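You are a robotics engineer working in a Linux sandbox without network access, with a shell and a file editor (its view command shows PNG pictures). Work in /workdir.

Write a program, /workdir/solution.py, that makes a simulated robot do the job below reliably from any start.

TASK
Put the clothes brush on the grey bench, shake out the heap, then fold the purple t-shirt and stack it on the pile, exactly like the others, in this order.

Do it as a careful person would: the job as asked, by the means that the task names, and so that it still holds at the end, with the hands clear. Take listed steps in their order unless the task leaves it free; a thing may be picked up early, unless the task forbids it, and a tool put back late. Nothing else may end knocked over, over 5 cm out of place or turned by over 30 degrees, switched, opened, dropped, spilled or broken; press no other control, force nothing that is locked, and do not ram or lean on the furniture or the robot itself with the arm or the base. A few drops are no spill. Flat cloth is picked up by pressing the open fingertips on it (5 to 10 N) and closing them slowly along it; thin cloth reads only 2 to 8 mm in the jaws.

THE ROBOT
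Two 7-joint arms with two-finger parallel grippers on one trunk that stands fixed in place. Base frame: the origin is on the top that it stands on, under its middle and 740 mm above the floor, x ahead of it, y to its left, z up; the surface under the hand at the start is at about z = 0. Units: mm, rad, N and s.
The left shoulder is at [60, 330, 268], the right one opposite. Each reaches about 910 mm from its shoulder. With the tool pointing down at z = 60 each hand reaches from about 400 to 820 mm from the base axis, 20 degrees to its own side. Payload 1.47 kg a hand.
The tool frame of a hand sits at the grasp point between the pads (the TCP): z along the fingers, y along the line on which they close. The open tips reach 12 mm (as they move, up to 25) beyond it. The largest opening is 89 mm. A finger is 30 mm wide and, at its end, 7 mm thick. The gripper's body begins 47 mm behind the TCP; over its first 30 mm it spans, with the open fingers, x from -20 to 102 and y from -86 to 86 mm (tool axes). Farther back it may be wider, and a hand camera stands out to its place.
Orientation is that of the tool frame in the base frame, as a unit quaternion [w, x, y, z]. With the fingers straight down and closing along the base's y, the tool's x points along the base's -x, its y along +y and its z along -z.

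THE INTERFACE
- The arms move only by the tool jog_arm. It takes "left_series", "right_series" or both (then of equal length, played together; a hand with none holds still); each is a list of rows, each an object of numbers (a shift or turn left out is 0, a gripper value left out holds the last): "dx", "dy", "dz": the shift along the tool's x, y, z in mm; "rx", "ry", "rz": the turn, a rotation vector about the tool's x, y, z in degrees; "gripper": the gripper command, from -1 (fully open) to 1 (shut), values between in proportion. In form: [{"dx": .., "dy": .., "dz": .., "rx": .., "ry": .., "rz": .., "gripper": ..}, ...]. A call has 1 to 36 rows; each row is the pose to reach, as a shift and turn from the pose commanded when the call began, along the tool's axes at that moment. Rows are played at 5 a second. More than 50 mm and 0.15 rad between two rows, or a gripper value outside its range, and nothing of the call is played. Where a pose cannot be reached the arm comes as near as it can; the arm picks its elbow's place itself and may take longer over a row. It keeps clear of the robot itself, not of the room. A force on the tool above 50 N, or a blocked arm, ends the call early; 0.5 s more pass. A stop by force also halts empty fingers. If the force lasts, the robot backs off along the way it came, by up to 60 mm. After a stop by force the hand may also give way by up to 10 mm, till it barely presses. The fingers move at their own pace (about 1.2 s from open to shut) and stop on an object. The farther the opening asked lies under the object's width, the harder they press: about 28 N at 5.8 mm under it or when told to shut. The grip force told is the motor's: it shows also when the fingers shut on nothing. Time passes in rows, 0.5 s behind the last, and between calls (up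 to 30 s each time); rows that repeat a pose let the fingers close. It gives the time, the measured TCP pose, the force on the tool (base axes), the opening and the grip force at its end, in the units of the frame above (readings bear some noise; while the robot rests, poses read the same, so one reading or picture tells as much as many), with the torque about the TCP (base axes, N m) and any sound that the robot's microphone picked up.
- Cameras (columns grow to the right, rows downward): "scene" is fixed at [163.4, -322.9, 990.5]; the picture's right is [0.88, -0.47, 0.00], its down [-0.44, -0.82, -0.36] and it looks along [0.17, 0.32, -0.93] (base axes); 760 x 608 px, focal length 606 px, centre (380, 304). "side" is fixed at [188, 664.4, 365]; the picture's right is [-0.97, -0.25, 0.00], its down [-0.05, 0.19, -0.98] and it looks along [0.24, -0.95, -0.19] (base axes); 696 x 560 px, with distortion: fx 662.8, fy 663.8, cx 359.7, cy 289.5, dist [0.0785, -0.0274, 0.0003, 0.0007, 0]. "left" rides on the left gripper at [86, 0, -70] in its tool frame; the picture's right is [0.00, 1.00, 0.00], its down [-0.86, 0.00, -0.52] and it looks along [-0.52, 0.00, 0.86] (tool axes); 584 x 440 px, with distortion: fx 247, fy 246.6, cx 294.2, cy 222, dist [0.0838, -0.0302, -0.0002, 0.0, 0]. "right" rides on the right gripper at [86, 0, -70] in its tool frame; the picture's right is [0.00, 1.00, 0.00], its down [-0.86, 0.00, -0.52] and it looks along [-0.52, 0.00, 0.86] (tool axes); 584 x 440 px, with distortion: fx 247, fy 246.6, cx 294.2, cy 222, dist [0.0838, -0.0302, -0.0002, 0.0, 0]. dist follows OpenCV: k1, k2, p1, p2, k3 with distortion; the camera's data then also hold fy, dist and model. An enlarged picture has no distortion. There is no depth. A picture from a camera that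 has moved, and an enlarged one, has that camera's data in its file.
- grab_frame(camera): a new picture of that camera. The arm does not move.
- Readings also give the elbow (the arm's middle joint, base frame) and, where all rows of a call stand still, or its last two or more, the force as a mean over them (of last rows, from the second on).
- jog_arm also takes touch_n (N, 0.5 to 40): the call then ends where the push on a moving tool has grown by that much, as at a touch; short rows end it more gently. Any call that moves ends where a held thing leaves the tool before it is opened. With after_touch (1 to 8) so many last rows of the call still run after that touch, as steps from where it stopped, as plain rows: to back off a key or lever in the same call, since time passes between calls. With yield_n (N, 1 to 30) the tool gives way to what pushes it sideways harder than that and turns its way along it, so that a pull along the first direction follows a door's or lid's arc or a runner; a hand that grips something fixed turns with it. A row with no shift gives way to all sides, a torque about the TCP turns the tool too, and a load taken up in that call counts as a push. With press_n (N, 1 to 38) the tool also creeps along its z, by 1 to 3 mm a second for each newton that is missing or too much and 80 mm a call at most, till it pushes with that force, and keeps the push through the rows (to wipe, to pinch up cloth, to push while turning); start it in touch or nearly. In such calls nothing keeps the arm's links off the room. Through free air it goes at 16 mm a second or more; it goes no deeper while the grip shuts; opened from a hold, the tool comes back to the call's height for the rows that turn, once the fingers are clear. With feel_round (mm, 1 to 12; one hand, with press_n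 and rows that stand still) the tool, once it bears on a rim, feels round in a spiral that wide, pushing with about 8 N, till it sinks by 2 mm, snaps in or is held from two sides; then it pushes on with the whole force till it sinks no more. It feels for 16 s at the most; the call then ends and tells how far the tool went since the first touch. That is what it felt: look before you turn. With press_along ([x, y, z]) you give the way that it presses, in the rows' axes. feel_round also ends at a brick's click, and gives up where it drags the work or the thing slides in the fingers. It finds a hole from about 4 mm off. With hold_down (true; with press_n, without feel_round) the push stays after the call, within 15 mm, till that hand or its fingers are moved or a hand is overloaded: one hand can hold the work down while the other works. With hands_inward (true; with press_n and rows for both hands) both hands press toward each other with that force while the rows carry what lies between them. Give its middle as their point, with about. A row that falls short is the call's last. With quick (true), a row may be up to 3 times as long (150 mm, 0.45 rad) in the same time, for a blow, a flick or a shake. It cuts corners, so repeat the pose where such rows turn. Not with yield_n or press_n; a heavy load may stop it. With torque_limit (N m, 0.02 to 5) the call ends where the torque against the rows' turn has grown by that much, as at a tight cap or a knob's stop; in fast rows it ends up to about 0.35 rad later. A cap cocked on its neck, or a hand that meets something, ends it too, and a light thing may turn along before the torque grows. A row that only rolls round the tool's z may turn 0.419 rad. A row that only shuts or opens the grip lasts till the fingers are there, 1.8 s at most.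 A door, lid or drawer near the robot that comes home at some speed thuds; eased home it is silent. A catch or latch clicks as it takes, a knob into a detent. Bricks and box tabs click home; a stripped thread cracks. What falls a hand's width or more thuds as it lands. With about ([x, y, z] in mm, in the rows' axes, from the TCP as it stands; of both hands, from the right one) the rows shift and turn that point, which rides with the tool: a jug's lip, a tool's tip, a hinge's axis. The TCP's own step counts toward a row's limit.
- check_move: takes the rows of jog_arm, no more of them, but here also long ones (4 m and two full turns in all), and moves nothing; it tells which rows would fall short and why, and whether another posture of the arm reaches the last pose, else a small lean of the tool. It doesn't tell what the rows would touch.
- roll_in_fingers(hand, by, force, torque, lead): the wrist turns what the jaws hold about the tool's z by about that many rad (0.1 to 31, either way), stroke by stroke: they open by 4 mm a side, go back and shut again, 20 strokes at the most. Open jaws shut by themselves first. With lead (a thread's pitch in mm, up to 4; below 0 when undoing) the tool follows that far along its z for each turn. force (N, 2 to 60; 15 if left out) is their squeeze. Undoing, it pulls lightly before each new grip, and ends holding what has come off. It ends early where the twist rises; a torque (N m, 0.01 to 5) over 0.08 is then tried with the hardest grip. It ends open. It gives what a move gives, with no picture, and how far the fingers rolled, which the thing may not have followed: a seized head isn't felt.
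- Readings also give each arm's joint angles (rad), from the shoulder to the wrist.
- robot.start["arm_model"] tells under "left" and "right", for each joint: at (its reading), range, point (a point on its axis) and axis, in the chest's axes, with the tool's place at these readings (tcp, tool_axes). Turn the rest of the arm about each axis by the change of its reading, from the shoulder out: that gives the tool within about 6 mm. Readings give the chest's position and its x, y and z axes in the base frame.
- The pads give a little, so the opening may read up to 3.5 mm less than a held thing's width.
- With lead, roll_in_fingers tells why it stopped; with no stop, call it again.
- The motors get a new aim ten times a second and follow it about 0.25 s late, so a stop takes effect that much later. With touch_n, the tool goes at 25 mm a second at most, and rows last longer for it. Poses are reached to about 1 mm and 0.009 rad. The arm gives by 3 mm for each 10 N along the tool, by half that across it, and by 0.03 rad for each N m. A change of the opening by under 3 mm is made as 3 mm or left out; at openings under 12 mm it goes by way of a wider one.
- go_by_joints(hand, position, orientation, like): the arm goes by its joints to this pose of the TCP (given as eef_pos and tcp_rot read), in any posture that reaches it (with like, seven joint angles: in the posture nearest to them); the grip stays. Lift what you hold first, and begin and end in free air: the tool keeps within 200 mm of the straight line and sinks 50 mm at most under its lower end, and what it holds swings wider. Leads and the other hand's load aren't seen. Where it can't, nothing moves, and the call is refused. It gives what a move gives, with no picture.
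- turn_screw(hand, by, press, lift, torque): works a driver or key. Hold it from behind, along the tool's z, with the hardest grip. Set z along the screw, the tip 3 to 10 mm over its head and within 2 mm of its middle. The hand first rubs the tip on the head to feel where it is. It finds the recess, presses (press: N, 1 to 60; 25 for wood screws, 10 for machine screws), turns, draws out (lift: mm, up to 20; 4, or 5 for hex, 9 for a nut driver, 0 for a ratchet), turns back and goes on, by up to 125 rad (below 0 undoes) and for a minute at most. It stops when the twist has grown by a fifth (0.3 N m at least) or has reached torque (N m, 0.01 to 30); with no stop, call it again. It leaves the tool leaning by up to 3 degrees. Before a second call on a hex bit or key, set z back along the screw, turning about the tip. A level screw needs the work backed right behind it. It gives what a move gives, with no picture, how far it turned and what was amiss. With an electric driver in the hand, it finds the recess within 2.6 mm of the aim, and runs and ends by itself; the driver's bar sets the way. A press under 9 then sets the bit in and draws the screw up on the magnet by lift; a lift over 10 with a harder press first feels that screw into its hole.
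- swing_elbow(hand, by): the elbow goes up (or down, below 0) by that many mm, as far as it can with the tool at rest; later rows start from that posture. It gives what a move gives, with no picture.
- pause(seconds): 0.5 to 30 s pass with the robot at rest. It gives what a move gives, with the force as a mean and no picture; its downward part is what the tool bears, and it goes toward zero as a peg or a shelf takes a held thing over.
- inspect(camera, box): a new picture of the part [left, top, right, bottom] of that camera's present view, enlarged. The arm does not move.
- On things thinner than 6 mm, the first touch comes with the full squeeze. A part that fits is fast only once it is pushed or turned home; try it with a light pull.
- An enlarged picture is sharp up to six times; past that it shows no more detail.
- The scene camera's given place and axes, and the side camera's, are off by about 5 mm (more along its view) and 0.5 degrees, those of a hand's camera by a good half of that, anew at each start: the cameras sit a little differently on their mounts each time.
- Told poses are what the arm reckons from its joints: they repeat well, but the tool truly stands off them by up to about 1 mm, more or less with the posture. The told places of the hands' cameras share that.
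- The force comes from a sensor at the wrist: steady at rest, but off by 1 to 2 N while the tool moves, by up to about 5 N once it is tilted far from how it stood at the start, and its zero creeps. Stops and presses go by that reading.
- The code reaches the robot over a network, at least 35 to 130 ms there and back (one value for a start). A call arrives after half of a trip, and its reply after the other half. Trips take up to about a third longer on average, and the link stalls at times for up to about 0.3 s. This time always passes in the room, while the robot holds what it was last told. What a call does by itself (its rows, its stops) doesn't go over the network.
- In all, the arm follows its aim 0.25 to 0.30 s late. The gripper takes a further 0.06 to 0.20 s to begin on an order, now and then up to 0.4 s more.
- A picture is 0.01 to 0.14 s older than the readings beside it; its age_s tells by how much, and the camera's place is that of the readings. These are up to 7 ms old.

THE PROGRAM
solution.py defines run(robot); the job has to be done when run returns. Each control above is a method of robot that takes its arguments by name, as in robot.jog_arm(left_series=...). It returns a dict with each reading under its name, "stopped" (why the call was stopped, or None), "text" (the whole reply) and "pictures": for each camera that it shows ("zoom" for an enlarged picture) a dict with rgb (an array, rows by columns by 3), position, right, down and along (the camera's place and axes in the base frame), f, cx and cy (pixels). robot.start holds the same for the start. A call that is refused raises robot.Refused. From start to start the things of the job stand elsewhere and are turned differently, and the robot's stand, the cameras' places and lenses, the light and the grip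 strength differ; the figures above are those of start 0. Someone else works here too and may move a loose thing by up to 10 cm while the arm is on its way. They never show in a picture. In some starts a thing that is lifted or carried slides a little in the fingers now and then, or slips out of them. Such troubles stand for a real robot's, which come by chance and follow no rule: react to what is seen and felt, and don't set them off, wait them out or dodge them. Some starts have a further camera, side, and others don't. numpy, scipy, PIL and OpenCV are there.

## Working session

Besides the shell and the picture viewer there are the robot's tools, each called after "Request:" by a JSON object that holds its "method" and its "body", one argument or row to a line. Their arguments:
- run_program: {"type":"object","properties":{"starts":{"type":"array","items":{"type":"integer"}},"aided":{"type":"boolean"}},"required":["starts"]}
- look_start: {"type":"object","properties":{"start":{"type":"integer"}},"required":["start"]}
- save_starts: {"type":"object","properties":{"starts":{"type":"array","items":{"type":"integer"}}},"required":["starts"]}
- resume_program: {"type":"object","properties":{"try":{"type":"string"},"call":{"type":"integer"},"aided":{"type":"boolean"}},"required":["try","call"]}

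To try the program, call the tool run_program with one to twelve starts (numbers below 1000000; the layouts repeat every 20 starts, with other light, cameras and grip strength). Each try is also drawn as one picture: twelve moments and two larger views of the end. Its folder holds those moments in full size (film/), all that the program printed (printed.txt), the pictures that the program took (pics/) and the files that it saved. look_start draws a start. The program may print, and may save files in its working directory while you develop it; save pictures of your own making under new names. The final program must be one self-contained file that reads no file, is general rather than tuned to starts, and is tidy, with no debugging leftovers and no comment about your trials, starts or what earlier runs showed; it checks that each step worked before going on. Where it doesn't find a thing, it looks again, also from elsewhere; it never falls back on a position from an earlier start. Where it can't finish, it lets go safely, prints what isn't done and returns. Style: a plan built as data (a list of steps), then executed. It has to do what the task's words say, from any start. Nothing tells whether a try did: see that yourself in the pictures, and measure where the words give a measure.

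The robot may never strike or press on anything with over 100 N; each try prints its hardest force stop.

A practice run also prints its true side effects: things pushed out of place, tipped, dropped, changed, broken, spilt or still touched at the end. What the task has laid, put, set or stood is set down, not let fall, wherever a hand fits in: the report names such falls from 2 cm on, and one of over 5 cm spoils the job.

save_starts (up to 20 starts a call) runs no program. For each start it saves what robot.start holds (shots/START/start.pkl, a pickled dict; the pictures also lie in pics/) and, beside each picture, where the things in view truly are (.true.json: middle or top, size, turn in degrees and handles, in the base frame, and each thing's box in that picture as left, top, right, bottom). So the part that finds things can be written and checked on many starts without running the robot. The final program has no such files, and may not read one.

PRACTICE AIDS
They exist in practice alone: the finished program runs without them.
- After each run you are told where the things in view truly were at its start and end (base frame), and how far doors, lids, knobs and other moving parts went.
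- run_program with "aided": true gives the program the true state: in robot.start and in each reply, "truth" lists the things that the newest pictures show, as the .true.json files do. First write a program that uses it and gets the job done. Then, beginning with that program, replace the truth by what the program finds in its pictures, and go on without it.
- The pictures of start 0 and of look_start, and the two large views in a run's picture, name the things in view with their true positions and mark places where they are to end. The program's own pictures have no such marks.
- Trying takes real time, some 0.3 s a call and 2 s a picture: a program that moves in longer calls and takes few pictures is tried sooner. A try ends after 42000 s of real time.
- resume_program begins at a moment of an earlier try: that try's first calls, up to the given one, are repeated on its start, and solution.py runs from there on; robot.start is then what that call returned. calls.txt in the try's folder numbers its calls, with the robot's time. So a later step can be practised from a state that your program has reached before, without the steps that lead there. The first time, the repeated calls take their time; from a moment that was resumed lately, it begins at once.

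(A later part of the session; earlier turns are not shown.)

```bash
cd /workdir
for s in 42 53 49; do echo == $s; grep -n -B9 -A1 'arm was stopped' runs/015_start$s/log.txt | cut -c1-330; done
```

```text
== 42
301- 482.4   jog 10 {}  | l [516, -138, 6, 0, 0] gap 3.6 g20.7 F[-0.1, 0.7, 7.3] e[277, 157, 375] q[0.6, 1.0, 0.4, -0.5, 1.1]
302- 482.4 SHOT 18 scoop
303- 483.7   jog 3 {}  | l [514, -138, 18, -1, 0] gap 3.2 g28.4 F[0.7, 0.8, 0.7] e[290, 232, 429] q[0.3, 0.8, 0.6, -0.4, 1.0]
304- 483.7 > scoop ({right: [291.6, -132.1]}, 89.3, 38.0, 7.0, 9.0) 
305- 485.9   jog 4 {quick: True}  | r [292, -161, 135, -1, 0] gap 58.4 g0.2 F[0.1, 0.2, -0.1] e[-89, -328, 526] q[0.1, -0.7, 0.4, 0.4, 0.2]
306- 487.0 UNWIND right (-0.2, -0.8, 0.7, 2.8, 0.7, 1.1, 0.0)
307- 488.4   jog 3 {}  | r [292, -161, 8, -1, 0] gap 58.4 g0.0 F[-0.1, -0.3, -0.4] e[16, -262, 555] q[-0.4, -0.3, 1.1, 0.9, -0.1]
308- 490.0   jog 5 {press_n: 6.0}  | r [292, -161, 3, -1, 0] gap 59.2 g2.1 F[-1.5, -1.1, 6.8] e[29, -264, 557] q[-0.4, -0.3, 1.2, 0.9, -0.0]
309- 492.1   jog 10 {} stopped in row 7 (right hand): the force on the tool passed its limit at 61 N (the readings are from after the stop); the commanded pose is now the measured one | r [292, -143, 6, -1, 0] gap 13.6 g0.9 F[0.4, 1.3, 3.2] e[34, -270, 558] q[-0.4, -0.2, 1.1, 0.9, -0.1]
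310: 492.1 !!!!! fold the hem over Trouble('the arm was stopped: stopped in row 7 (right hand): the force on the tool passed its limit at 61 N (the readings are from after the stop); the commanded pose is now the measured one')
311- 493.4   jog 1 {}  | l [516, -138, 9, -1, 0] gap 3.2 g27.7 F[0.1, 1.0, 4.8] e[292, 231, 427] q[0.3, 0.9, 0.6, -0.4, 1.0] | r [293, -143, 6, 0, 0] gap 6.0 g12.2 F[-0.7, 1.1, 4.0] e[34, -270, 559] q[-0.3, -0.2, 1.1, 0.9, -0.1]
== 53
236- 409.8 SHOT 14 scoop
237- 411.4   jog 3 {}  | l [525, -101, 15, 2, -1] gap 3.2 g27.8 F[0.5, 1.7, 1.1] e[268, 223, 453] q[0.4, 0.7, 0.4, -0.1, 0.8]
238- 411.4    TEXT ([-3.1, -0.9, -6.5]) {stopped: None, clock: 411.4, left joints allow a turn about the tool's z of: (4.4, -2.8)} clock: 411.4 / left_eef_pos: [525.4, -96.9, 37.0] / left_tcp_rot: [0.103, 0.995, 0.014, -0.004] / left_force: [0.5, 1.7, 1.1] / left_torque: [0.0, 0.06, 0.01] / left_finger_gap: 3.2 / left_grip_force
239- 411.4 > scoop ({right: [285.3, -99.4]}, 91.5, 38.0, 7.0, 9.0) 
240- 412.9   jog 3 {quick: True}  | r [284, -129, 136, 2, 0] gap 58.0 g0.0 F[0.1, 0.4, 0.1] e[-67, -344, 537] q[0.3, -0.6, 0.4, 0.4, 0.3]
241- 414.2 UNWIND right (-0.1, -0.8, 0.8, 2.7, 0.7, 1.1, 0.1)
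242- 415.7   jog 3 {}  | r [285, -129, 9, 2, 0] gap 58.0 g0.1 F[0.0, -0.1, 0.0] e[25, -266, 557] q[-0.3, -0.3, 1.2, 0.8, 0.0]
243- 417.4   jog 5 {press_n: 6.0}  | r [284, -129, 2, 2, 0] gap 58.7 g2.4 F[-2.1, -1.8, 8.2] e[40, -269, 559] q[-0.4, -0.2, 1.2, 0.8, 0.1]
244- 419.5   jog 10 {} stopped in row 7 (right hand): the force on the tool passed its limit at 66 N (the readings are from after the stop); the commanded pose is now the measured one | r [287, -111, 6, 2, 0] gap 14.0 g0.8 F[0.2, 1.4, 2.3] e[50, -274, 560] q[-0.4, -0.2, 1.2, 0.8, 0.0]
245: 419.5 !!!!! fold the hem over Trouble('the arm was stopped: stopped in row 7 (right hand): the force on the tool passed its limit at 66 N (the readings are from after the stop); the commanded pose is now the measured one')
246- 421.1   jog 1 {}  | l [526, -102, 12, 2, 0] gap 3.2 g28.1 F[-1.0, 2.1, 8.7] e[267, 223, 453] q[0.4, 0.7, 0.4, -0.1, 0.8] | r [287, -112, 7, 2, 0] gap 4.3 g27.8 F[-0.4, 2.0, 3.7] e[48, -274, 560] q[-0.3, -0.2, 1.2, 0.9, 0.0]
== 49
260- 421.2 UNWIND left (0.2, 0.2, 0.3, 2.0, -0.2, 1.0, 0.7)
261- 422.4   jog 3 {}  | l [482, 96, 9, 2, 0] gap 57.6 g0.0 F[-0.6, 0.1, 0.1] e[217, 274, 515] q[0.3, 0.4, 0.3, -0.3, 0.8]
262- 424.0   jog 5 {press_n: 6.0}  | l [482, 95, 7, 2, 1] gap 58.2 g1.3 F[-1.5, -0.7, 5.9] e[216, 274, 515] q[0.3, 0.4, 0.3, -0.3, 0.8]
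263- 426.7   jog 10 {}  | l [484, 118, 9, 2, 0] gap 6.4 g7.6 F[-0.1, -1.1, 5.4] e[214, 274, 516] q[0.3, 0.4, 0.3, -0.4, 0.8]
264- 426.7 SHOT 16 scoop
265- 428.5   jog 3 {}  | l [482, 119, 18, 2, 0] gap 3.8 g28.1 F[-0.7, 1.3, 0.0] e[200, 318, 531] q[-0.1, 0.3, 0.5, 0.1, 0.3]
266- 428.5 > scoop ({right: [255.9, 134.5]}, 92.0, 38.0, 7.0, 9.0) 
267- 430.1   jog 3 {quick: True}  | r [257, 106, 135, 2, 0] gap 57.6 g0.1 F[-0.2, -0.4, -0.1] e[93, -272, 558] q[0.8, 0.1, 0.4, 0.0, 1.1]
268- 431.4   jog 3 {} stopped in row 3 (right hand): the force on the tool passed its limit at 125 N (the readings are from after the stop); the commanded pose is now the measured one | r [258, 107, 40, 2, 0] gap 57.6 g0.1 F[-0.4, 0.1, 0.4] e[133, -230, 539] q[0.8, 0.3, 0.3, -0.1, 1.1]
269: 431.4 !!!!! fold the hem over Trouble('the arm was stopped: stopped in row 3 (right hand): the force on the tool passed its limit at 125 N (the readings are from after the stop); the commanded pose is now the measured one')
270- 432.2   jog 1 {}  | l [483, 120, 19, 2, 0] gap 3.8 g27.6 F[-1.0, 1.2, 0.1] e[198, 318, 531] q[-0.1, 0.3, 0.5, 0.1, 0.3]
```

```bash
cd /workdir; cat dev/kin.py dev/e7.py dev/e8.py; cat sim/mock.py
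```

```text
class Arm:
    def __init__(s, model, chest):
        s.at = np.array(model['at']); s.range = np.array(model['range'])
        s.pt = np.array(model['point']) + chest; s.ax = np.array([unit(a) for a in model['axis']])
        s.tcp = np.array(model['tcp']) + chest
        s.R0 = Rot.from_matrix(np.array(model['tool_axes']).T).as_matrix()
    def fk(s, q):
        R, t = np.eye(3), np.zeros(3); P = np.empty((7, 3)); A = np.empty((7, 3))
        M = Rot.from_rotvec(s.ax * (np.asarray(q) - s.at)[:, None]).as_matrix()
        for i in range(7):
            P[i] = R @ s.pt[i] + t; A[i] = R @ s.ax[i]
            R = R @ M[i]; t = P[i] - R @ s.pt[i]
        return R @ s.tcp + t, R @ s.R0, P, A
    def ik(s, p, R, q, n=30):
        q = np.array(q, float)
        for _ in range(n):
            c, C, P, A = s.fk(q)
            e = np.r_[(p - c) / 300., Rot.from_matrix(R @ C.T).as_rotvec()]
            if np.abs(e).max() < 1e-3: break
            J = np.vstack([np.cross(A, c - P).T / 300., A.T])
            d = J.T @ np.linalg.solve(J @ J.T + 1e-3 * np.eye(6), e)
            q = np.clip(q + d * min(1, .3 / np.abs(d).max()), s.range[:, 0], s.range[:, 1])
        return q, np.abs(e).max()
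def chain(arm, q):
    c, C, P, A = arm.fk(q); knee = P[4] + A[4] * ((P[3] - P[4]) @ A[4]); z = C[:, 2]; f = c - 275 * z
    return np.vstack([np.linspace(P[3] + 1.7 * (knee - P[3]) + 38 * A[3], P[4] + 19 * A[5] - 41 * A[4], 16), np.linspace(P[4] - 26 * A[5], f, 5), np.linspace(f, c - 150 * z, 5), np.linspace(P[1], P[3], 10)]), np.r_[[31] * 16, [36] * 5, [40] * 5, [60] * 10]
def apart(arms, q):
    (L, r), (R, _) = (chain(arms[h], q[h]) for h in HANDS); return (length(L[:, None] - R[None]) - r - r[:, None]).min()
def apart0(arms, q):
    L = []
    for h in HANDS:
        c, C, P, A = arms[h].fk(q[h]); knee = P[4] + A[4] * ((P[3] - P[4]) @ A[4]); ch = [P[1], P[3], knee, P[4], c - 247 * C[:, 2], c - 130 * C[:, 2]]
        L.append(np.vstack([np.linspace(a, b, 14) for a, b in zip(ch, ch[1:])]))
    return length(L[0][:, None] - L[1][None]).min()

import types
SCOOP.update(short=62., bite=62., thick=9., force=6., held=36., touch=-198., finish=108.)
_gap = Arms.gap
def _outline(box):
    line = np.array([box.at(*p) for p in ([box.size[0]/2 - 30, box.size[1]/2], [box.size[0]/2, 72], [box.size[0]/2, -72], [box.size[0]/2 - 30, -box.size[1]/2], [-box.size[0]/2, -box.size[1]/2], [-box.size[0]/2, box.size[1]/2])])
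    return types.SimpleNamespace(edge=along_outline(line)[0], print=np.zeros((500, 2)) + 1)
def discard(job):
    job.pinch_edge(range(-180, 180, 15))
    job.arms.move({'left': [dict(place=[300, min(job.room.left, 500)], z=800, heading=0), dict(place=[60, max(min(job.room.left + 260, 960), 640)], z=700, heading=90), {}, dict(opening=89), {}, {}]})
    Arms.gap = lambda self, hand: max(_gap(self, hand), 3)
    job.rest(*HANDS)
    Job.see_shirt = lambda self, z=5, heaped=False: self.look({hand: np.array([self.room.back - 220, self.hem_y + 335]) + [0, SIDE[hand] * 190] for hand in HANDS}, heading=0) and _outline(self.strip)
    Job.check_shape = lambda *a: None
    x0 = np.clip(job.room.back - 455, 180, 265); log('x0', x0, 'hem_y', job.hem_y)
    job.strip = Box(np.array([x0 - 12 + 142, job.hem_y + 337]), (675, 284), 90.0)
def first(job):
    job.see_shirt(); x = job.strip.middle[0] + 150
    job.pinch_line(np.array([[x, job.hem_y + 600], [x, job.hem_y + 25]]))
    job.arms.carry([{"z": 100}, {"place": [HANG_X + 40, job.hem_y + 320], "z": 580, "angle": 90, "width": 570}, {}], speed=80)
    job.lay_toward(); job.see_shirt()
def second(job):
    x = job.strip.middle[0]; spots = {h: job.side_spot(h, p) for h, p in zip(HANDS, (SLEEVE_GRIPS, HEM_GRIPS))}
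    job.second_fold = lambda: (spots, np.array([s[0][0] for s in spots.values()]) - x - 142, np.array([1.0, 0]))
    Shirt.folded = None
    try: job.fold_second_side()
    except AttributeError: pass
def _side_spot(job, hand, points):
    P = [np.array([job.strip.middle[0] + o, job.hem_y + 652 - d]) for d, o in points]
    return min((job.easiest(hand, p, 90)[0] + 10 * k, k, (p, job.easiest(hand, p, 90)[1])) for k, p in enumerate(P))[2]
Job.side_spot = _side_spot
def hem(job):
    job.seen = _outline(job.strip)
    def collar(angle):
        [job.picture(h) for h in HANDS]; return job.arms.bar()[:2] + 240 * direction(angle)
    job.see_collar = collar
    def packet(hand, above):
        job.look({job.work_with(hand): above}, z=370); job.seen = _outline(job.packet); job.seen.print = np.ones((500, 2))
    job.see_packet = packet
    job.fold_hem_over()
def stack(job):
    job.stack(); job.work_with('right'); u = direction(job.pile.angle); job.stroke(job.pile.at(135), 25 * u, 3); job.stroke(job.pile.at(-100), -16 * u, 3)
    for p in ((110, 92), (110, -92), (45, 0), (-120, 0)):
        try: job.draw(job.pile.at(*p), 25 * u)
        except Trouble as t: log('!!!!! draw', p, repr(t))
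    job.pinch({'right': (job.pile.at(90, 90), 0)}, top=59); lane = np.array([370, min(job.hem_y + 360, 300)])
    job.arms.move({"right": [{"z": 340}, {"place": lane, "z": 300, "heading": 45}, {"z": 50}, {"opening": 60}, {}, {"z": 220}]}, speed=70)
def _soft(f):
    def g(job):
        try: f(job)
        except (Trouble, job.robot.Refused) as t: log('!!!!! DRY', f.__name__, repr(t)); job.let_go(); job.rest(*HANDS)
    return g
_new = [Step(f.__name__, _soft(f)) for f in (discard, first, second, hem, stack)]
for _s in _new: _step(_s)
PLAN[3:10] = _new
Arms.carry = _carry
_shot = lambda job, tag: None

import json, os, time
def run(robot):
    job = Job(robot); job.survey(); A = job.arms; room = job.room
    no = int(re.findall(r'\d+', os.getcwd())[-1]); r = np.random.RandomState(no); f = open('hit.jsonl', 'w'); t0 = time.time()
    A.keep_elbow_up = lambda hand: None
    def note(kind, fam):
        n = A.now; why = ' '.join([n['stopped'] or ''] + [v for k, v in n.items() if 'out of reach' in k])
        print(json.dumps(dict(kind=kind, fam=fam, why=why, **{k: np.asarray(n[k]).tolist() for h in HANDS for k in (h + '_joint angles', h + '_eef_pos', h + '_tcp_rot', h + '_elbow', h + '_finger_gap')})), file=f, flush=True)
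    def go(hand, pose, q3=0.):
        pose = np.array(pose, float); pose[4] = room.lean(hand, pose)[0][0]; turn = orientation(hand, pose); position = pose[:3] - turn.apply([0, 0, TIP])
        out = outward(hand, position - turn.apply([0, 0, 150])); roll = wrap(bearing(turn.apply([0, 1, 0])) + 90 - out)
        A.now = robot.go_by_joints(hand=hand, position=position.tolist(), orientation=np.roll(turn.as_quat(), 1).tolist(),
            like=[-SIDE[hand] * math.radians(out) - q3, -0.2, q3, 1.9, 0, 1.4, SIDE[hand] * math.radians(roll)])
        A.tilt_and_slant[hand] = pose[5:7]
    def home():
        for _ in range(2):
            for h in HANDS:
                with contextlib.suppress(robot.Refused): go(h, [400, 330 * SIDE[h], 330, 0, 0, 0, 0, 89])
            if all(abs(A.pose(h)[1] - 330 * SIDE[h]) < 20 for h in HANDS): return
    def push(shifts, fam):
        rows = [{h: (A.tcp(h)[0] + s * k / 14, A.tcp(h)[1], opening) for h, s in shifts.items()} for k in range(1, 15)]
        A.send(rows, {}); note('end', fam)
    while time.time() - t0 < 17 * 60:
        fam = r.choice(list('AAAABBCCD')); opening = r.choice([0, 60, 89]); q = r.uniform(-.7, .7, 2) * (r.rand(2) < .6)
        try:
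            if fam == 'A':
                x, y, s, z = r.uniform(290, 400), r.choice([r.uniform(-300, 300), r.uniform(120, 300)]), r.uniform(-20, 25), 215
                P = [[x + SIDE[h] * 150, y, z, r.randn() * 12, 0, r.choice([0, 0, -15, 15]), s, 89] for h in HANDS]
                S = {'left': np.array([-130., 0, 0]), 'right': np.array([60., 0, 0])}
            elif fam == 'B':
                x, y, s, z = r.uniform(200, 430), r.uniform(max(-470, room.right + 290), -80), r.uniform(0, 40), r.uniform(215, 360); q[1] *= .4
                P = [[x, y + SIDE[h] * 150, z, 90 + r.randn() * 10, 0, 0, s, 89] for h in HANDS]
                S = {'left': np.array([0, -60., 0]), 'right': np.array([0, 130., 0])}
            elif fam == 'C':
                P = [[r.uniform(230, 480), SIDE[h] * r.uniform(-50, 330), r.uniform(215, 330), 0, r.uniform(0, 25), 0, 0, 89] for h in HANDS]
                for h, p in zip(HANDS, P): p[3] = outward(h, p) + r.uniform(-100, 100)
                if P[0][1] - P[1][1] < 260: continue
            else:
                a = r.uniform(-50, 70); P = [[350, 400, 330, 0, 0, 0, 0, 89], [*(SHOULDER['right'][:2] + 320 * direction(a)), r.uniform(215, 380), r.choice([0, 90]), 0, 0, r.uniform(0, 45), 89]]; q[1] *= .4
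                S = {'right': np.array([*(-230 * direction(a)), 0])}
            home()
            for h, p, k in zip(HANDS, P, q): go(h, p, k)
            note('start', fam)
            if fam == 'C':
                h, o = HANDS[::r.choice([1, -1])]; u = r.uniform(0, .8); aim = A.tcp(o)[0][:2] * (1 - u) + SHOULDER[o][:2] * u
                S = {h: np.r_[aim - A.tcp(h)[0][:2], 0]}; S[h] *= min(1, 420 / length(S[h]))
            push(S, fam)
        except (Trouble, robot.Refused) as e:
            print(json.dumps(dict(kind='refused', fam=fam, why=str(e)[:200])), file=f, flush=True)
    home()
import sys,os,time,pickle,traceback
os.environ['OMP_NUM_THREADS']='1'; os.environ['OPENBLAS_NUM_THREADS']='1'
sys.path.insert(0,'/workdir/sim'); exec(open('/workdir/dev/load.py').read()); cv2.setNumThreads(1)
from cloth import Cloth,K,f4
Rot=Rotation; unit=lambda a:np.array(a)/np.linalg.norm(a); exec(open('/workdir/dev/kin.py').read())
def heap(seed,c):
    fn=f'/workdir/sim/heap{seed}_{c}.npy'
    if not os.path.exists(fn):
        r=np.random.RandomState(seed); q=Cloth(c=c); q.X[:,1]-=300
        def go(ids,d,T):
            q.W[:]=1; q.W[ids]=0; q.V[ids,:3]=np.array(d)/T
            for _ in range(int(T*50)): q.advance(20)
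        for k in range(2):
            ids=[r.randint(q.n)]; go(ids,[0,0,750],1.2); go(ids,[0,0,0],.4)
            for _ in range(4): go(ids,[*r.randn(2)*60,-170],.4)
            go([],[0,0,0],.6)
        np.save(fn,q.X)
    X=np.load(fn); X[:,:2]-=(X[:,:2].max(0)+X[:,:2].min(0))/2; return X
def col(t,l): return 150*np.exp(np.array([t[0]+.02,0,t[1]-.08])+l)
class Thing:
    def __init__(s,name,box,z,h): s.name,s.box,s.z,s.h=name,box,z,h
class Mock:
    class Refused(Exception): pass
    def __init__(s,no,seed=0,c=20,layers=99,fine=0):
        s.fine=fine; s.cc=c
        s.rnd=np.random.RandomState(seed*100+no); T=geo.truth(no); S=geo.start(no); s.layers=layers
        cx,cy=[t for n,t in T.items() if 'bench' in n][0]['top'][:2]; s.room=Room(cx-390,cx+400,cy-690,cy+690)
        g=lambda k:[t for n,t in T.items() if k in n]
        p=g('pink')[0]; b=g('brush')[0]; t=g('tray')
        bx=lambda t,size,ref:Box(np.array(t['centre'][:2]),size,wrap(t.get('turn',t.get('turn_deg',0))+ref,0,180))
        s.pile=Thing('pile',Box(np.array(p['centre'][:2]),(372,286),wrap(p['yaw']+90,0,180)),0,44)
        s.brush=Thing('brush',Box(np.array(b['centre'][:2]),(126,42),b['yaw']),44,30)
        s.tray=Thing('tray',Box(np.array(t[0]['centre'][:2]) if t else np.array([cx+20,cy+520.]),(310,230),wrap(t[0]['yaw'],0,180) if t else 5),0,50); s.tray0=s.tray.box.middle.copy()
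        s.c=Cloth(c=c); X=heap((no+seed*7)%20,23); X[:,:2]=turned(X[:,:2],s.rnd.uniform(0,360))
        lo,hi=s.pile.box.corners()[:,1].max(),s.tray.box.corners()[:,1].min()
        X[:,:2]+=[cx,(lo+hi)/2]; X[:,2]+=40; s.c.X[:]=X; s.c.wall,s.c.left=s.room.back,s.room.left
        s.p={h:np.array(S[h+'_eef_pos'],float) for h in HANDS}; s.R={h:Rotation.from_quat(np.roll(S[h+'_tcp_rot'],-1)) for h in HANDS}
        s.g=dict.fromkeys(HANDS,89.); s.aimg=dict(s.g); s.att={h:None for h in HANDS}; s.rigid={h:None for h in HANDS}; s.stop={h:0. for h in HANDS}
        s.scooping=False; s.final=dict(s.g); s.t=0; s.awake=0; s.still=0; s.film=[]; s.film3=[]; s.F={h:np.zeros(3) for h in HANDS}; s.warned={}; s.moved=False; s.npic=0; s.tag=''
        s.err={h:(s.rnd.randn(3)*1.6,Rotation.from_rotvec(s.rnd.randn(3)*.003)) for h in HANDS}
        s.arm={h:Arm(S['arm_model'][h],np.array([0,0,268.])) for h in HANDS}; s.q={h:np.array(S[h+'_joint angles']) for h in HANDS}; s.swings=0
        s.obstacles(); s.idle(1); s.awake=0; s.still=99; s.start=dict(s.read(),arm_model=S['arm_model'])
    def obstacles(s):
        o=[]
        for t in (s.pile,s.tray):
            if t.z<50: o+=[[*t.box.middle,0,math.sin(math.radians(t.box.angle))],[t.box.size[0]/2-10,t.box.size[1]/2-10,t.z+t.h,10]]
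        for h in HANDS: o+=[[*SHOULDER[h][:2],0,0],[0,0,330,65]]
        o+=[[0,0,0,0],[0,0,900,35]]
        s.c.OB=np.array(o,'f4')
    def tip(s,h): return s.p[h]+s.R[h].apply([0,0,TIP])
    def read(s,stopped=None):
        d=dict(clock=s.t,stopped=stopped,text='',pictures={})
        for h in HANDS:
            w=s.p[h]-s.R[h].apply([76,0,247])-SHOULDER[h]; l=length(w); up=np.array([0,0,1.])-w*w[2]/l/l
            d.update({h+'_eef_pos':s.p[h].tolist(),h+'_tcp_rot':np.roll(s.R[h].as_quat(),1).tolist(),h+'_finger_gap':round(s.g[h],1),h+'_force':s.F[h].round(1).tolist(),h+'_grip_force':28.*(s.g[h]>s.aimg[h]+.5),
                      h+'_joint angles':s.q[h].round(2).tolist(),h+'_elbow':s.arm[h].fk(s.q[h])[2][3]})
        return d
    def warn(s,k,v):
        k=k.replace(' left',' L').replace(' right',' R')+'@'+s.tag[:9]
        if v<s.warned.get(k,(-1,))[0]: s.warned[k]=(round(float(v)),round(s.t))
    def joints(s):
        L={}
        for h in HANDS:
            s.q[h],err=s.arm[h].ik(s.p[h],s.R[h].as_matrix(),s.q[h]); s.warn('ik '+h,6-err*300); _,_,P,A=s.arm[h].fk(s.q[h])
            knee=P[4]+A[4]*((P[3]-P[4])@A[4]); ch=[P[1],P[3],knee,P[4],P[6],s.p[h]-s.R[h].apply([0,0,130])]; L[h]=l=np.vstack([np.linspace(a,b,8) for a,b in zip(ch,ch[1:])])
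            s.warn('ARM-rightwall '+h,l[:,1].min()-85-s.room.right); s.warn('ARM-pole '+h,length(l[:,:2]).min()-55-40); s.warn('ARM-shelf '+h,np.maximum(s.room.back-300-l[:,0],715-l[:,2]).min()-52)
            s.warn('ARM-tray '+h,np.hypot(np.maximum(s.tray.box.distance(l[8:,:2]),0),np.maximum(l[8:,2]-s.tray.z-50,0)).min()-60 if s.rigid[h] is not s.tray else 0)
            s.warn('ARM-low '+h,l[:26,2].min()-230); s.warn('ARM-near '+h,length(P[4]-SHOULDER[h])-180)
            s.warn('ARM-limit '+h,np.degrees(np.minimum(s.q[h]-s.arm[h].range[:,0],s.arm[h].range[:,1]-s.q[h]).min())-6)
            s.warn('ARM-off '+h,200-abs((P[3]-SHOULDER[h])@unit(np.cross([0,0,1],P[4]-SHOULDER[h]))))
            o=[x for x in HANDS if x!=h][0]; s.warn('ARM-foot '+h,np.hypot(length(l[:,:2]-SHOULDER[o][:2]),np.maximum(l[:,2]-300,0)).min()-125)
        s.warn('ARM-arms',apart(s.arm,s.q)-30)
    def swing_elbow(s,hand,by):
        h=hand; s.swings+=1; R=s.R[h].as_matrix()
        off=lambda q:(lambda P:abs((P[3]-SHOULDER[h])@unit(np.cross([0,0,1],P[4]-SHOULDER[h]))))(s.arm[h].fk(q)[2])
        for _ in range(60):
            c,C,P,A=s.arm[h].fk(s.q[h]); n=np.linalg.svd(np.vstack([np.cross(A,c-P).T/300,A.T]))[2][-1]
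            k=np.argmin([off(s.q[h]+k*.05*n) for k in (-1,0,1)])-1
< truncated lines 221-230 >
...          s.warn('wall '+h,min((s.room.back-b[:,0]-r).min(),(b[:,1]-s.room.right-r).min()))
            s.warn('shelf '+h,(np.maximum(s.room.back-300-b[:,0],715-b[:,2])-r).min())
            s.warn('floor '+h,(b[1:,2]-r[1:]).min())
            for o in HANDS: s.warn('base '+h,(np.hypot(length(b[:,:2]-SHOULDER[o][:2]),np.maximum(b[:,2]-330,0))-r-65).min())
            s.warn('pole '+h,(length(b[:,:2])-r-35).min())
            s.warn('roll '+h,170-abs(wrap(bearing(s.R[h].apply([1,0,0])) -bearing(out))) if f[2]<-.8 else 0)
            for t in (s.tray,s.pile):
                if s.rigid[h] is not t and 'tray' not in s.tag and 'room' not in s.tag and 'stack' not in s.tag: s.warn(t.name+' '+h,(np.hypot(np.maximum(t.box.distance(b[:,:2]),0),np.maximum(b[:,2]-t.z-t.h,0))-r*[.2,1,1,1,1,1]).min())
        T=s.tray.box
        for o in HANDS: s.warn('tray-base',T.distance(SHOULDER[o][:2])-65)
        s.warn('tray-wall',min(s.room.back-T.corners()[:,0].max(),T.corners()[:,1].min()-s.room.right)); s.warn('tray-pole',T.distance(np.zeros(2))-45)
        s.warn('hands',(length(B['left'][:,None]-B['right'][None])-HULL[:,3]-HULL[:,3:]).min()-15)
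    def cloth(s,dt=.02):
        c=s.c; c.W[:]=1; held=False
        for h in HANDS:
            if s.att[h]:
                ids,loc,side,g0=s.att[h]; q=loc.copy(); k=min(1,s.g[h]/g0); q[:,1]=side*(s.g[h]/2-1)+(loc[:,1]-side*g0/2)*k; 
                c.W[ids]=0; c.V[ids,:3]=(s.tip(h)+s.R[h].apply(q)-c.X[ids,:3])/dt; held|=np.abs(c.V[ids]).max()>1
        if held: s.still=0
        if c.X[:,2].max()<-100: s.still=99
        if s.still<15:
            c.advance(20); s.awake+=dt; s.moved=True; s.still=s.still+1 if np.percentile(np.abs(c.V[:,:3]).max(1),99)<12 else 0
            for h in HANDS: s.F[h]=.7*s.F[h]+.3*(c.F[s.att[h][0],:3].sum(0) if s.att[h] else 0)
            m=c.X[:,2]>-5
            s.warn('cloth on tray',(np.maximum(s.tray.box.distance(c.X[:,:2]),c.X[:,2]-s.tray.z-s.tray.h)-3).min())
        s.t+=dt
    def idle(s,T):
        for _ in range(int(T*50)): s.fingers(); s.cloth()
    def top(s,h,xy=None):
        t=s.tip(h); z=44. if s.pile.box.distance(t[:2])<0 else 0.; q=s.R[h].inv().apply(s.c.X[:,:3]-t)
        m=(np.abs(q[:,0])<22)&(np.abs(np.abs(q[:,1])-s.g[h]/2)<12)
        return z,m,q
    def fingers(s):
        for h in HANDS:
            g,a=s.g[h],s.aimg[h]
            if a<g and s.final[h]<5 and not s.att[h] and not s.rigid[h] and g>20:
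                t=s.tip(h); s.stop[h]=0
                if s.brush.box.distance(t[:2])<-8 and t[2]<s.brush.z+25: s.rigid[h]=s.brush; s.stop[h]=39
                elif abs(s.tray.box.distance(t[:2]))<18 and t[2]<s.tray.z+40: s.rigid[h]=s.tray; s.stop[h]=2.8
                else:
                    z,m,q=s.top(h); deep=25 if s.scooping else 9; m&=q[:,2]<deep
                    if m.any():
                        ids=np.nonzero(m)[0]; side=np.sign(q[ids,1])
                        if len(set(side))==1:
                            far=np.nonzero((np.abs(q[:,0])<22)&(q[:,1]*-side[0]>0)&(np.abs(q[:,1])<g/2)&(q[:,2]<deep))[0]; q[far,1]=-side[0]*g/2; ids=np.r_[ids,far]; side=np.sign(q[ids,1])
                        s.att[h]=(ids,q[ids],side,g); s.stop[h]=min(2+len(ids)*.35,12)
                if s.rigid[h]: r=s.rigid[h]; r.rel=(s.R[h].inv().apply([*(r.box.middle-t[:2]),r.z-t[2]]),r.box.angle-bearing(s.R[h].apply([0,1,0])))
            if a>g+.01 and g>s.stop[h]+3:
                if s.att[h]: s.att[h]=None; s.still=0; s.F[h]*=0
                if s.rigid[h]: r=s.rigid[h]; r.z=44. if s.pile.box.distance(r.box.middle)<0 else 0.; r.box.angle=wrap(r.box.angle,0,180); s.rigid[h]=None; s.obstacles()
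                s.stop[h]=0
            s.g[h]=max(g+np.clip(a-g,-1.5,1.5),min(s.stop[h],g))
            if r:=s.rigid[h]:
                q=s.tip(h)+s.R[h].apply(r.rel[0]); r.box.middle=q[:2]; r.z=q[2]; r.box.angle=r.rel[1]+bearing(s.R[h].apply([0,1,0]))
                if r is s.tray: s.obstacles()
    def jog_arm(s,left_series=None,right_series=None,quick=False,touch_n=None,press_n=None):
        ser={h:x for h,x in zip(HANDS,(left_series,right_series)) if x}; n={len(x) for x in ser.values()}
        if len(n)>1 or not 1<=min(n)<=36 or (quick and press_n): raise s.Refused('rows')
        n=min(n); P={};Q={};G={}; dur=np.full(n,.2)
        for h,x in ser.items():
            a=np.array([[0]*6+[1-2*s.aimg[h]/89]]+[[r[k] for k in('dx','dy','dz','rx','ry','rz','gripper')] for r in x]); r=Rotation.from_rotvec(a[:,3:6],degrees=True)
            d=length(np.diff(a[:,:3],axis=0)); w=(r[:-1].inv()*r[1:]).magnitude()
            if d.max()>50*(1+2*quick) or w.max()>.15*(1+2*quick) or np.abs(a[:,6]).max()>1: raise s.Refused(f'row too long {d.max():.0f} {w.max():.2f}')
            P[h]=s.p[h]+s.R[h].apply(a[:,:3]); Q[h]=s.R[h]*r; G[h]=(1-a[:,6])*44.5; s.final[h]=G[h][-1]; s.scooping=not press_n
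            if touch_n: dur=np.maximum(dur,d/25)
            dur=np.maximum(dur,np.where((d<.5)&(np.abs(np.diff(G[h]))>12),np.abs(np.diff(G[h]))/74+.2,0))
            if press_n:
                z,m,q=s.top(h); t=s.tip(h); z+=min(1+m.sum()*.5,max(s.c.X[m,2].max()-z,0)*.6+1) if m.any() else 0
                z=t[2]-3 if n==5 and G[h][-1]>5 else z; s.warn('press start '+h,22-(t[2]-z)); P[h][1:,2]-=min(t[2]-z,22); dur[0]=1.5
        T=np.r_[0,np.cumsum(dur)]; sl={h:Slerp(T,Q[h]) for h in ser}; F0={h:s.F[h].copy() for h in HANDS}; why=None; end=T[-1]; t=0; u=np.zeros(2); cut=1e9
        while t<end+.5:
            t+=.02; 
            for h in ser:
                ta=min(max(t-.13,0),end,cut); k=.14 if t<end+.4 else .6
                s.p[h]=s.p[h]+k*(np.array([np.interp(ta,T,x) for x in P[h].T])-s.p[h]); s.R[h]=s.R[h]*Rotation.from_rotvec(k*(s.R[h].inv()*sl[h](ta)).as_rotvec())
                s.aimg[h]=G[h][min(np.searchsorted(T,max(t-.1,1e-3)),n)]
                r=s.rigid[h]; hit=r and r.z<(44 if s.pile.box.distance(r.box.middle)<0 else 0)-.5
                hit=hit or (touch_n and s.tip(h)[2]<(44 if s.pile.box.distance(s.tip(h)[:2])<0 else 0))
                if touch_n and all(s.att.values()):
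                    a,b=(s.att[k][0] for k in HANDS); hit=hit or (length(s.c.X[a,None,:3]-s.c.X[None,b,:3])-length(s.c.U[a,None]-s.c.U[None,b])).max()>4
                if touch_n and not why and (hit or length(s.F[h]-F0[h])>touch_n): why='touch'; end=min(t,end); cut=ta
                if length(s.F[h])>15: s.warn('pull '+h,-length(s.F[h]))
            s.fingers(); s.cloth()
            if round(t*50)%10==0: s.check()
            if s.fine and round(t*50)%s.fine==0: s.snap()
        s.idle(.14); s.snap(); return s.read(why)
    def go_by_joints(s,hand,position,orientation,like):
        h=hand; R=Rotation.from_quat(np.roll(orientation,-1)); q0=s.q[h]; q1=s.arm[h].ik(np.array(position),R.as_matrix(),like)[0]; s.swings+=1; p0=s.p[h]
        for q in np.linspace(q0,q1,10):
            c,C,_,_=s.arm[h].fk(q); s.q[h]=q; s.p[h]=c; s.R[h]=Rotation.from_matrix(C)
            if s.t>7: s.check(); s.warn('stray '+h,(20 if len(DBG['job'].arms.holding)==2 else 45)-length(c-p0))
        s.p[h]=np.array(position); s.R[h]=R; s.idle(2); return s.read()
    def pause(s,seconds): s.idle(seconds); return s.read()
    def grab_frame(s,camera):
        s.idle(.3); s.npic+=1; h=camera; R=s.R[h]; ax=np.array([[0,1,0],[-.857,0,-.515],[-.515,0,.857]]); told=R.apply(ax); pos=s.p[h]+R.apply([86,0,-70])
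        A=(R*s.err[h][1]).apply(ax); E=pos+R.apply(s.err[h][0]); w,hh,f=584,440,247.
        u,v=np.meshgrid(np.arange(w,dtype='f4'),np.arange(hh,dtype='f4')); d=np.dstack([(u-294)/f,(v-222)/f,np.ones_like(u)])@A.astype('f4')
        k=np.where(d[...,2]<-.01,-E[2]/np.minimum(d[...,2],-.01),1e4); x,y=E[0]+k*d[...,0],E[1]+k*d[...,1]; r=s.room
        im=np.empty((hh,w,3),'f4'); im[:]=col((0,0),0); im[(x<r.near)|(y>r.left)]=col((.1,-.2),-.6); im[(x>r.back-3)]=col((0,0),-1); im[(x>r.back+6)|((y<r.right)&(x>r.near))]=col((.03,-.05),.25)
        Z=np.where((x>r.near)&(y<r.left),k+2,1e4).astype('f4'); O=np.zeros((hh,w,4),'f4')
        def S(X): q=(X-E)@A.T; return f4(np.c_[294+f*q[:,0]/q[:,2],222+f*q[:,1]/q[:,2],q[:,2]])
        for t,name,sz in ((s.pile,'pile',(340,276)),(s.tray,'tray',None),(s.brush,'brush',None)):
            b=Box(t.box.at(0),sz,t.box.angle) if sz else t.box; gx,gy=np.meshgrid(np.linspace(-.5,.5,7),np.linspace(-.5,.5,7))
            X=np.c_[b.middle+turned(np.c_[gx.ravel()*b.size[0],gy.ravel()*b.size[1]],b.angle),np.full(49,t.z+t.h)]; i=np.array([a*7+c for a in range(6) for c in range(6)])
            Z0=Z.copy(); K['raster'](72,np.r_[np.c_[i,i+1,i+7],np.c_[i+1,i+8,i+7]].astype('i4').copy(),S(X),f4(X),w,hh,Z,O); im[Z<Z0]=col(COLOURS[name],-.3)
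        c=s.c; Z0=Z.copy(); K['raster'](len(c.T),c.T,S(c.X[:,:3]),f4(np.c_[c.U,np.abs(c.N[:,2])]),w,hh,Z,O); m=Z<Z0; o=O[m]
        pr=(o[:,3]>0)&((((np.abs(o[:,0])-52)/42)**2+((o[:,1]-208)/30)**2<1)|((np.abs(o[:,0])<95)&(np.abs(o[:,1]-186)<4)))
        im[m]=np.where(pr[:,None],col((.09,.33),-1.3),col(COLOURS['shirt'],-.7))*(.7+.3*o[:,2:3])
        im=np.clip(cv2.GaussianBlur(im,(0,0),.6)+s.rnd.randn(hh,w,3)*2,0,255).astype('u1')
        d=s.read(); d['pictures']={h:dict(rgb=im,position=pos,right=told[0],down=told[1],along=told[2],f=f,cx=294,cy=222)}; return d
    def draw(s,res=5.):
        r=s.room; y0=s.pile.box.middle[1]-200; c=s.c; X=c.X.copy(); N=c.N.copy()
        c.X[:,0],c.X[:,1]=-X[:,1],X[:,0]; bx=(-r.left-60,-r.left+1240,r.near-10,r.back+20); a=c.view((0,1,2),bx,res)
        px=lambda p:np.int32(np.c_[(-p[:,1]-bx[0])/res,(bx[3]-p[:,0])/res])
        for t in (s.pile,s.tray,s.brush): cv2.polylines(a,[px(t.box.corners())],True,(0,90,0))
        cv2.polylines(a,[px(np.array([[r.near,r.left],[r.back,r.left],[r.back,r.right]]))],False,(0,0,0))
        for h in HANDS:
            cv2.circle(a,px(SHOULDER[h][None])[0].tolist(),int(65/res),(90,90,90))
            if s.tip(h)[2]<250 or s.att[h]: cv2.circle(a,px(s.tip(h)[None])[0].tolist(),3,(0,0,0) if h=='left' else (0,200,255),-1)
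        if X[:,2].max()>200 and res>4:
            m=-X[:,1].mean(); b=c.view((0,2,1),(m-400,m+400,-20,900),7.); a[-b.shape[0]:,-b.shape[1]:]=b
        c.X[:]=X; cv2.putText(a,f'{s.t:.0f} {s.tag[:14]} z{s.tip("left")[2]:.0f},{s.tip("right")[2]:.0f}',(2,10),0,.35,(0,0,0)); return a
    def draw3(s):
        c=s.c; X=c.X.copy(); m=(X.max(0)+X.min(0))/2; c.X[:,0],c.X[:,1]=m[1]-X[:,1],X[:,0]-m[0]
        a=np.hstack([c.view((0,1,2),(-360,360,-270,270),3.),c.view((0,2,1),(-360,360,-10,530),3.),c.view((1,2,0),(-270,270,-10,530),3.)]); c.X[:]=X
        cv2.putText(a,f'{s.t:.1f} {s.tag[:14]} z{s.tip("left")[2]:.0f},{s.tip("right")[2]:.0f}',(2,10),0,.35,(0,0,0)); return a
    def snap(s):
        if s.moved and s.awake>0 and s.fine: s.film3.append(s.draw3())
        if s.moved and s.awake>0: s.film.append(s.draw()); s.moved=False
    def judge(s):
        q=s.pile.box.local(s.c.X[:,:2]); lo,hi=q.min(0),q.max(0); off=np.r_[lo+[186,143],hi-[186,143]]
        neck=np.argmin(length(s.c.U-[0,10])); near=length(q-q[neck])<14
        chest=np.argmin(length(s.c.U-[0,150])); K['normals'](s.c.n,len(s.c.T),s.c.X,s.c.T,s.c.N)
        ok=np.abs(off).max()<25 and np.abs(hi-lo-[372,286]).max()<25 and s.c.X[neck,2]>s.c.X[near,2].max()-3 and s.c.N[chest,2]<-.5 and q[neck,0]>100 and abs(q[neck,1])<30
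        return f'{"OK  " if ok else "FAIL"} edges {off.round().astype(int).tolist()} neck {q[neck].round().tolist()} z {s.c.X[:,2].min():.0f}..{s.c.X[:,2].max():.0f} tray {length(s.tray.box.middle-s.tray0):.0f} awake {s.awake:.0f}s t {s.t:.0f} pics {s.npic} swings {s.swings}'
def cheat(job,m,pair):
    r=m.rnd; side=r.choice([1,-1]); P={'side':[(623,211*side),(66,190*side)],'diag':[(623,211*side),(170,-332*side)],'sleeves':[(170,332),(170,-332)]}[pair]
    P=(np.array(P,float)+r.randn(2,2)*6)[::-1]; w=length(P[0]-P[1]); y=sum(job.lane)/2
    job.arms.move({h:[dict(place=[265,y+SIDE[h]*(w/2-8)],z=600,heading=r.choice([0,45*SIDE[h]]),opening=0)] for h in HANDS})
    c=m.c; U=c.U[:,::-1]; e=(P[0]-P[1])/w; a=(U-P.mean(0))@e; b=(U-P.mean(0))@turned(e,90); f=r.choice([1,-1])
    c.X[:,0]=265+f*12*np.tanh(b/12); c.X[:,1]=y+a*(w-16)/w; c.X[:,2]=600-np.maximum(np.abs(b)-6,0); c.V[:]=0
    for h,p in zip(HANDS,P):
        ids=np.nonzero(length(U-p)<20)[0]; m.att[h]=(ids,m.R[h].inv().apply(c.X[ids,:3]-m.tip(h))*[1,0,1],np.sign(r.randn(len(ids)))*0,60); m.g[h]=m.stop[h]=4; job.arms.holding.add(h)
    m.still=0; job.arms.now=m.pause(.5); job.stretch(w-60); job.lay_toward() if pair=='side' else job.lay_away(np.abs((PATTERN-P[0])@turned(e,90)).max())
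def cheat_strip(job,m,w=284,off=0):
    from lab import fold
    fn=f'/tmp/cs_{m.cc}_{w}_{off}.npy'; c=m.c
    if not os.path.exists(fn):
        q=Cloth(c=m.cc); X=q.X; X[:,2]=40; fold(X,0,w/2-12+off,1,33); fold(X,0,-w/2+20+off,-1,25); X[:,2]=X[:,2].max()+2-X[:,2]; X[:,1]*=-1
        for _ in range(110): q.advance(20)
        np.save(fn,X)
    X=np.load(fn); X[:,0]+=np.clip(job.room.back-455,180,265)-12-X[:,0].min(); X[:,1]+=job.hem_y-X[:,1].min(); c.X[:]=X; c.V[:]=0; m.still=0; job.arms.now=m.pause(.3)
    job.seen=job.see_shirt(z=8); job.strip=job.seen.folded(90); log('STRIP',job.strip)
exec(compile(open('/workdir/dev/dbg.py').read(),'/workdir/dev/dbg.py','exec'))
if os.environ.get('EXTRA'): exec(compile(open(os.environ['EXTRA']).read(),os.environ['EXTRA'],'exec'))
if __name__=='__main__':
    import contextlib
    kw={a.split('=')[0]:eval(a.split('=')[1]) for a in sys.argv[1:] if '=' in a}; lim=kw.pop('lim',500); pair=kw.pop('pair',0); W=kw.pop('w',284); OFF=kw.pop('off',0); OUT=kw.pop('out',''); SCOOP.update({k:kw.pop(k) for k in list(kw) if k in SCOOP}); DBG['until']={0:None,1:'fold the first side',2:'fold the second side',3:'shake out the heap',4:'fold the hem over',5:'stack the shirt on the pile'}[kw.pop('until',0)]
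    for no in [int(a) for a in sys.argv[1:] if '=' not in a]:
        d=f'/tmp/mk/{no}{OUT}'; os.system(f'rm -rf {d}; mkdir -p {d}'); os.chdir(d); t0=time.time(); m=Mock(no,**kw); DBG.update(mock=m,limit=lambda:m.awake>lim)
        if pair==4:
            PLAN[3].action=lambda job:cheat_strip(job,m,W,OFF)
            for k in (4,5,6): PLAN[k].action=lambda job:None
            PLAN[7].tries=1
        elif pair:
            def once(job):
                DBG['job']=job; m.tag='cheat'; PLAN[3].action=real; cheat(job,m,['','side','diag','sleeves'][pair])
            real=PLAN[3].action; PLAN[3].action=once
        with contextlib.redirect_stdout(open('printed.txt','w')):
            try: run(m)
            except BaseException: print(traceback.format_exc())
        pickle.dump(m.film,open('film.pkl','wb')); pickle.dump(m.film3,open('film3.pkl','wb')); np.save('X.npy',m.c.X); cv2.imwrite('end.png',m.draw(2.))
        print(no,[l.split('Box')[1].split('), ')[0].split('(')[-1] for l in open('log.txt') if 'STRIP' in l or ('check_shape' in l and '(90, 90)' not in l and '(70, 45)' not in l)],m.judge(),f'{time.time()-t0:.0f}s',m.warned); print(''.join('    '+l for l in open('printed.txt') if not l.startswith('done')),end='',flush=True)
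```

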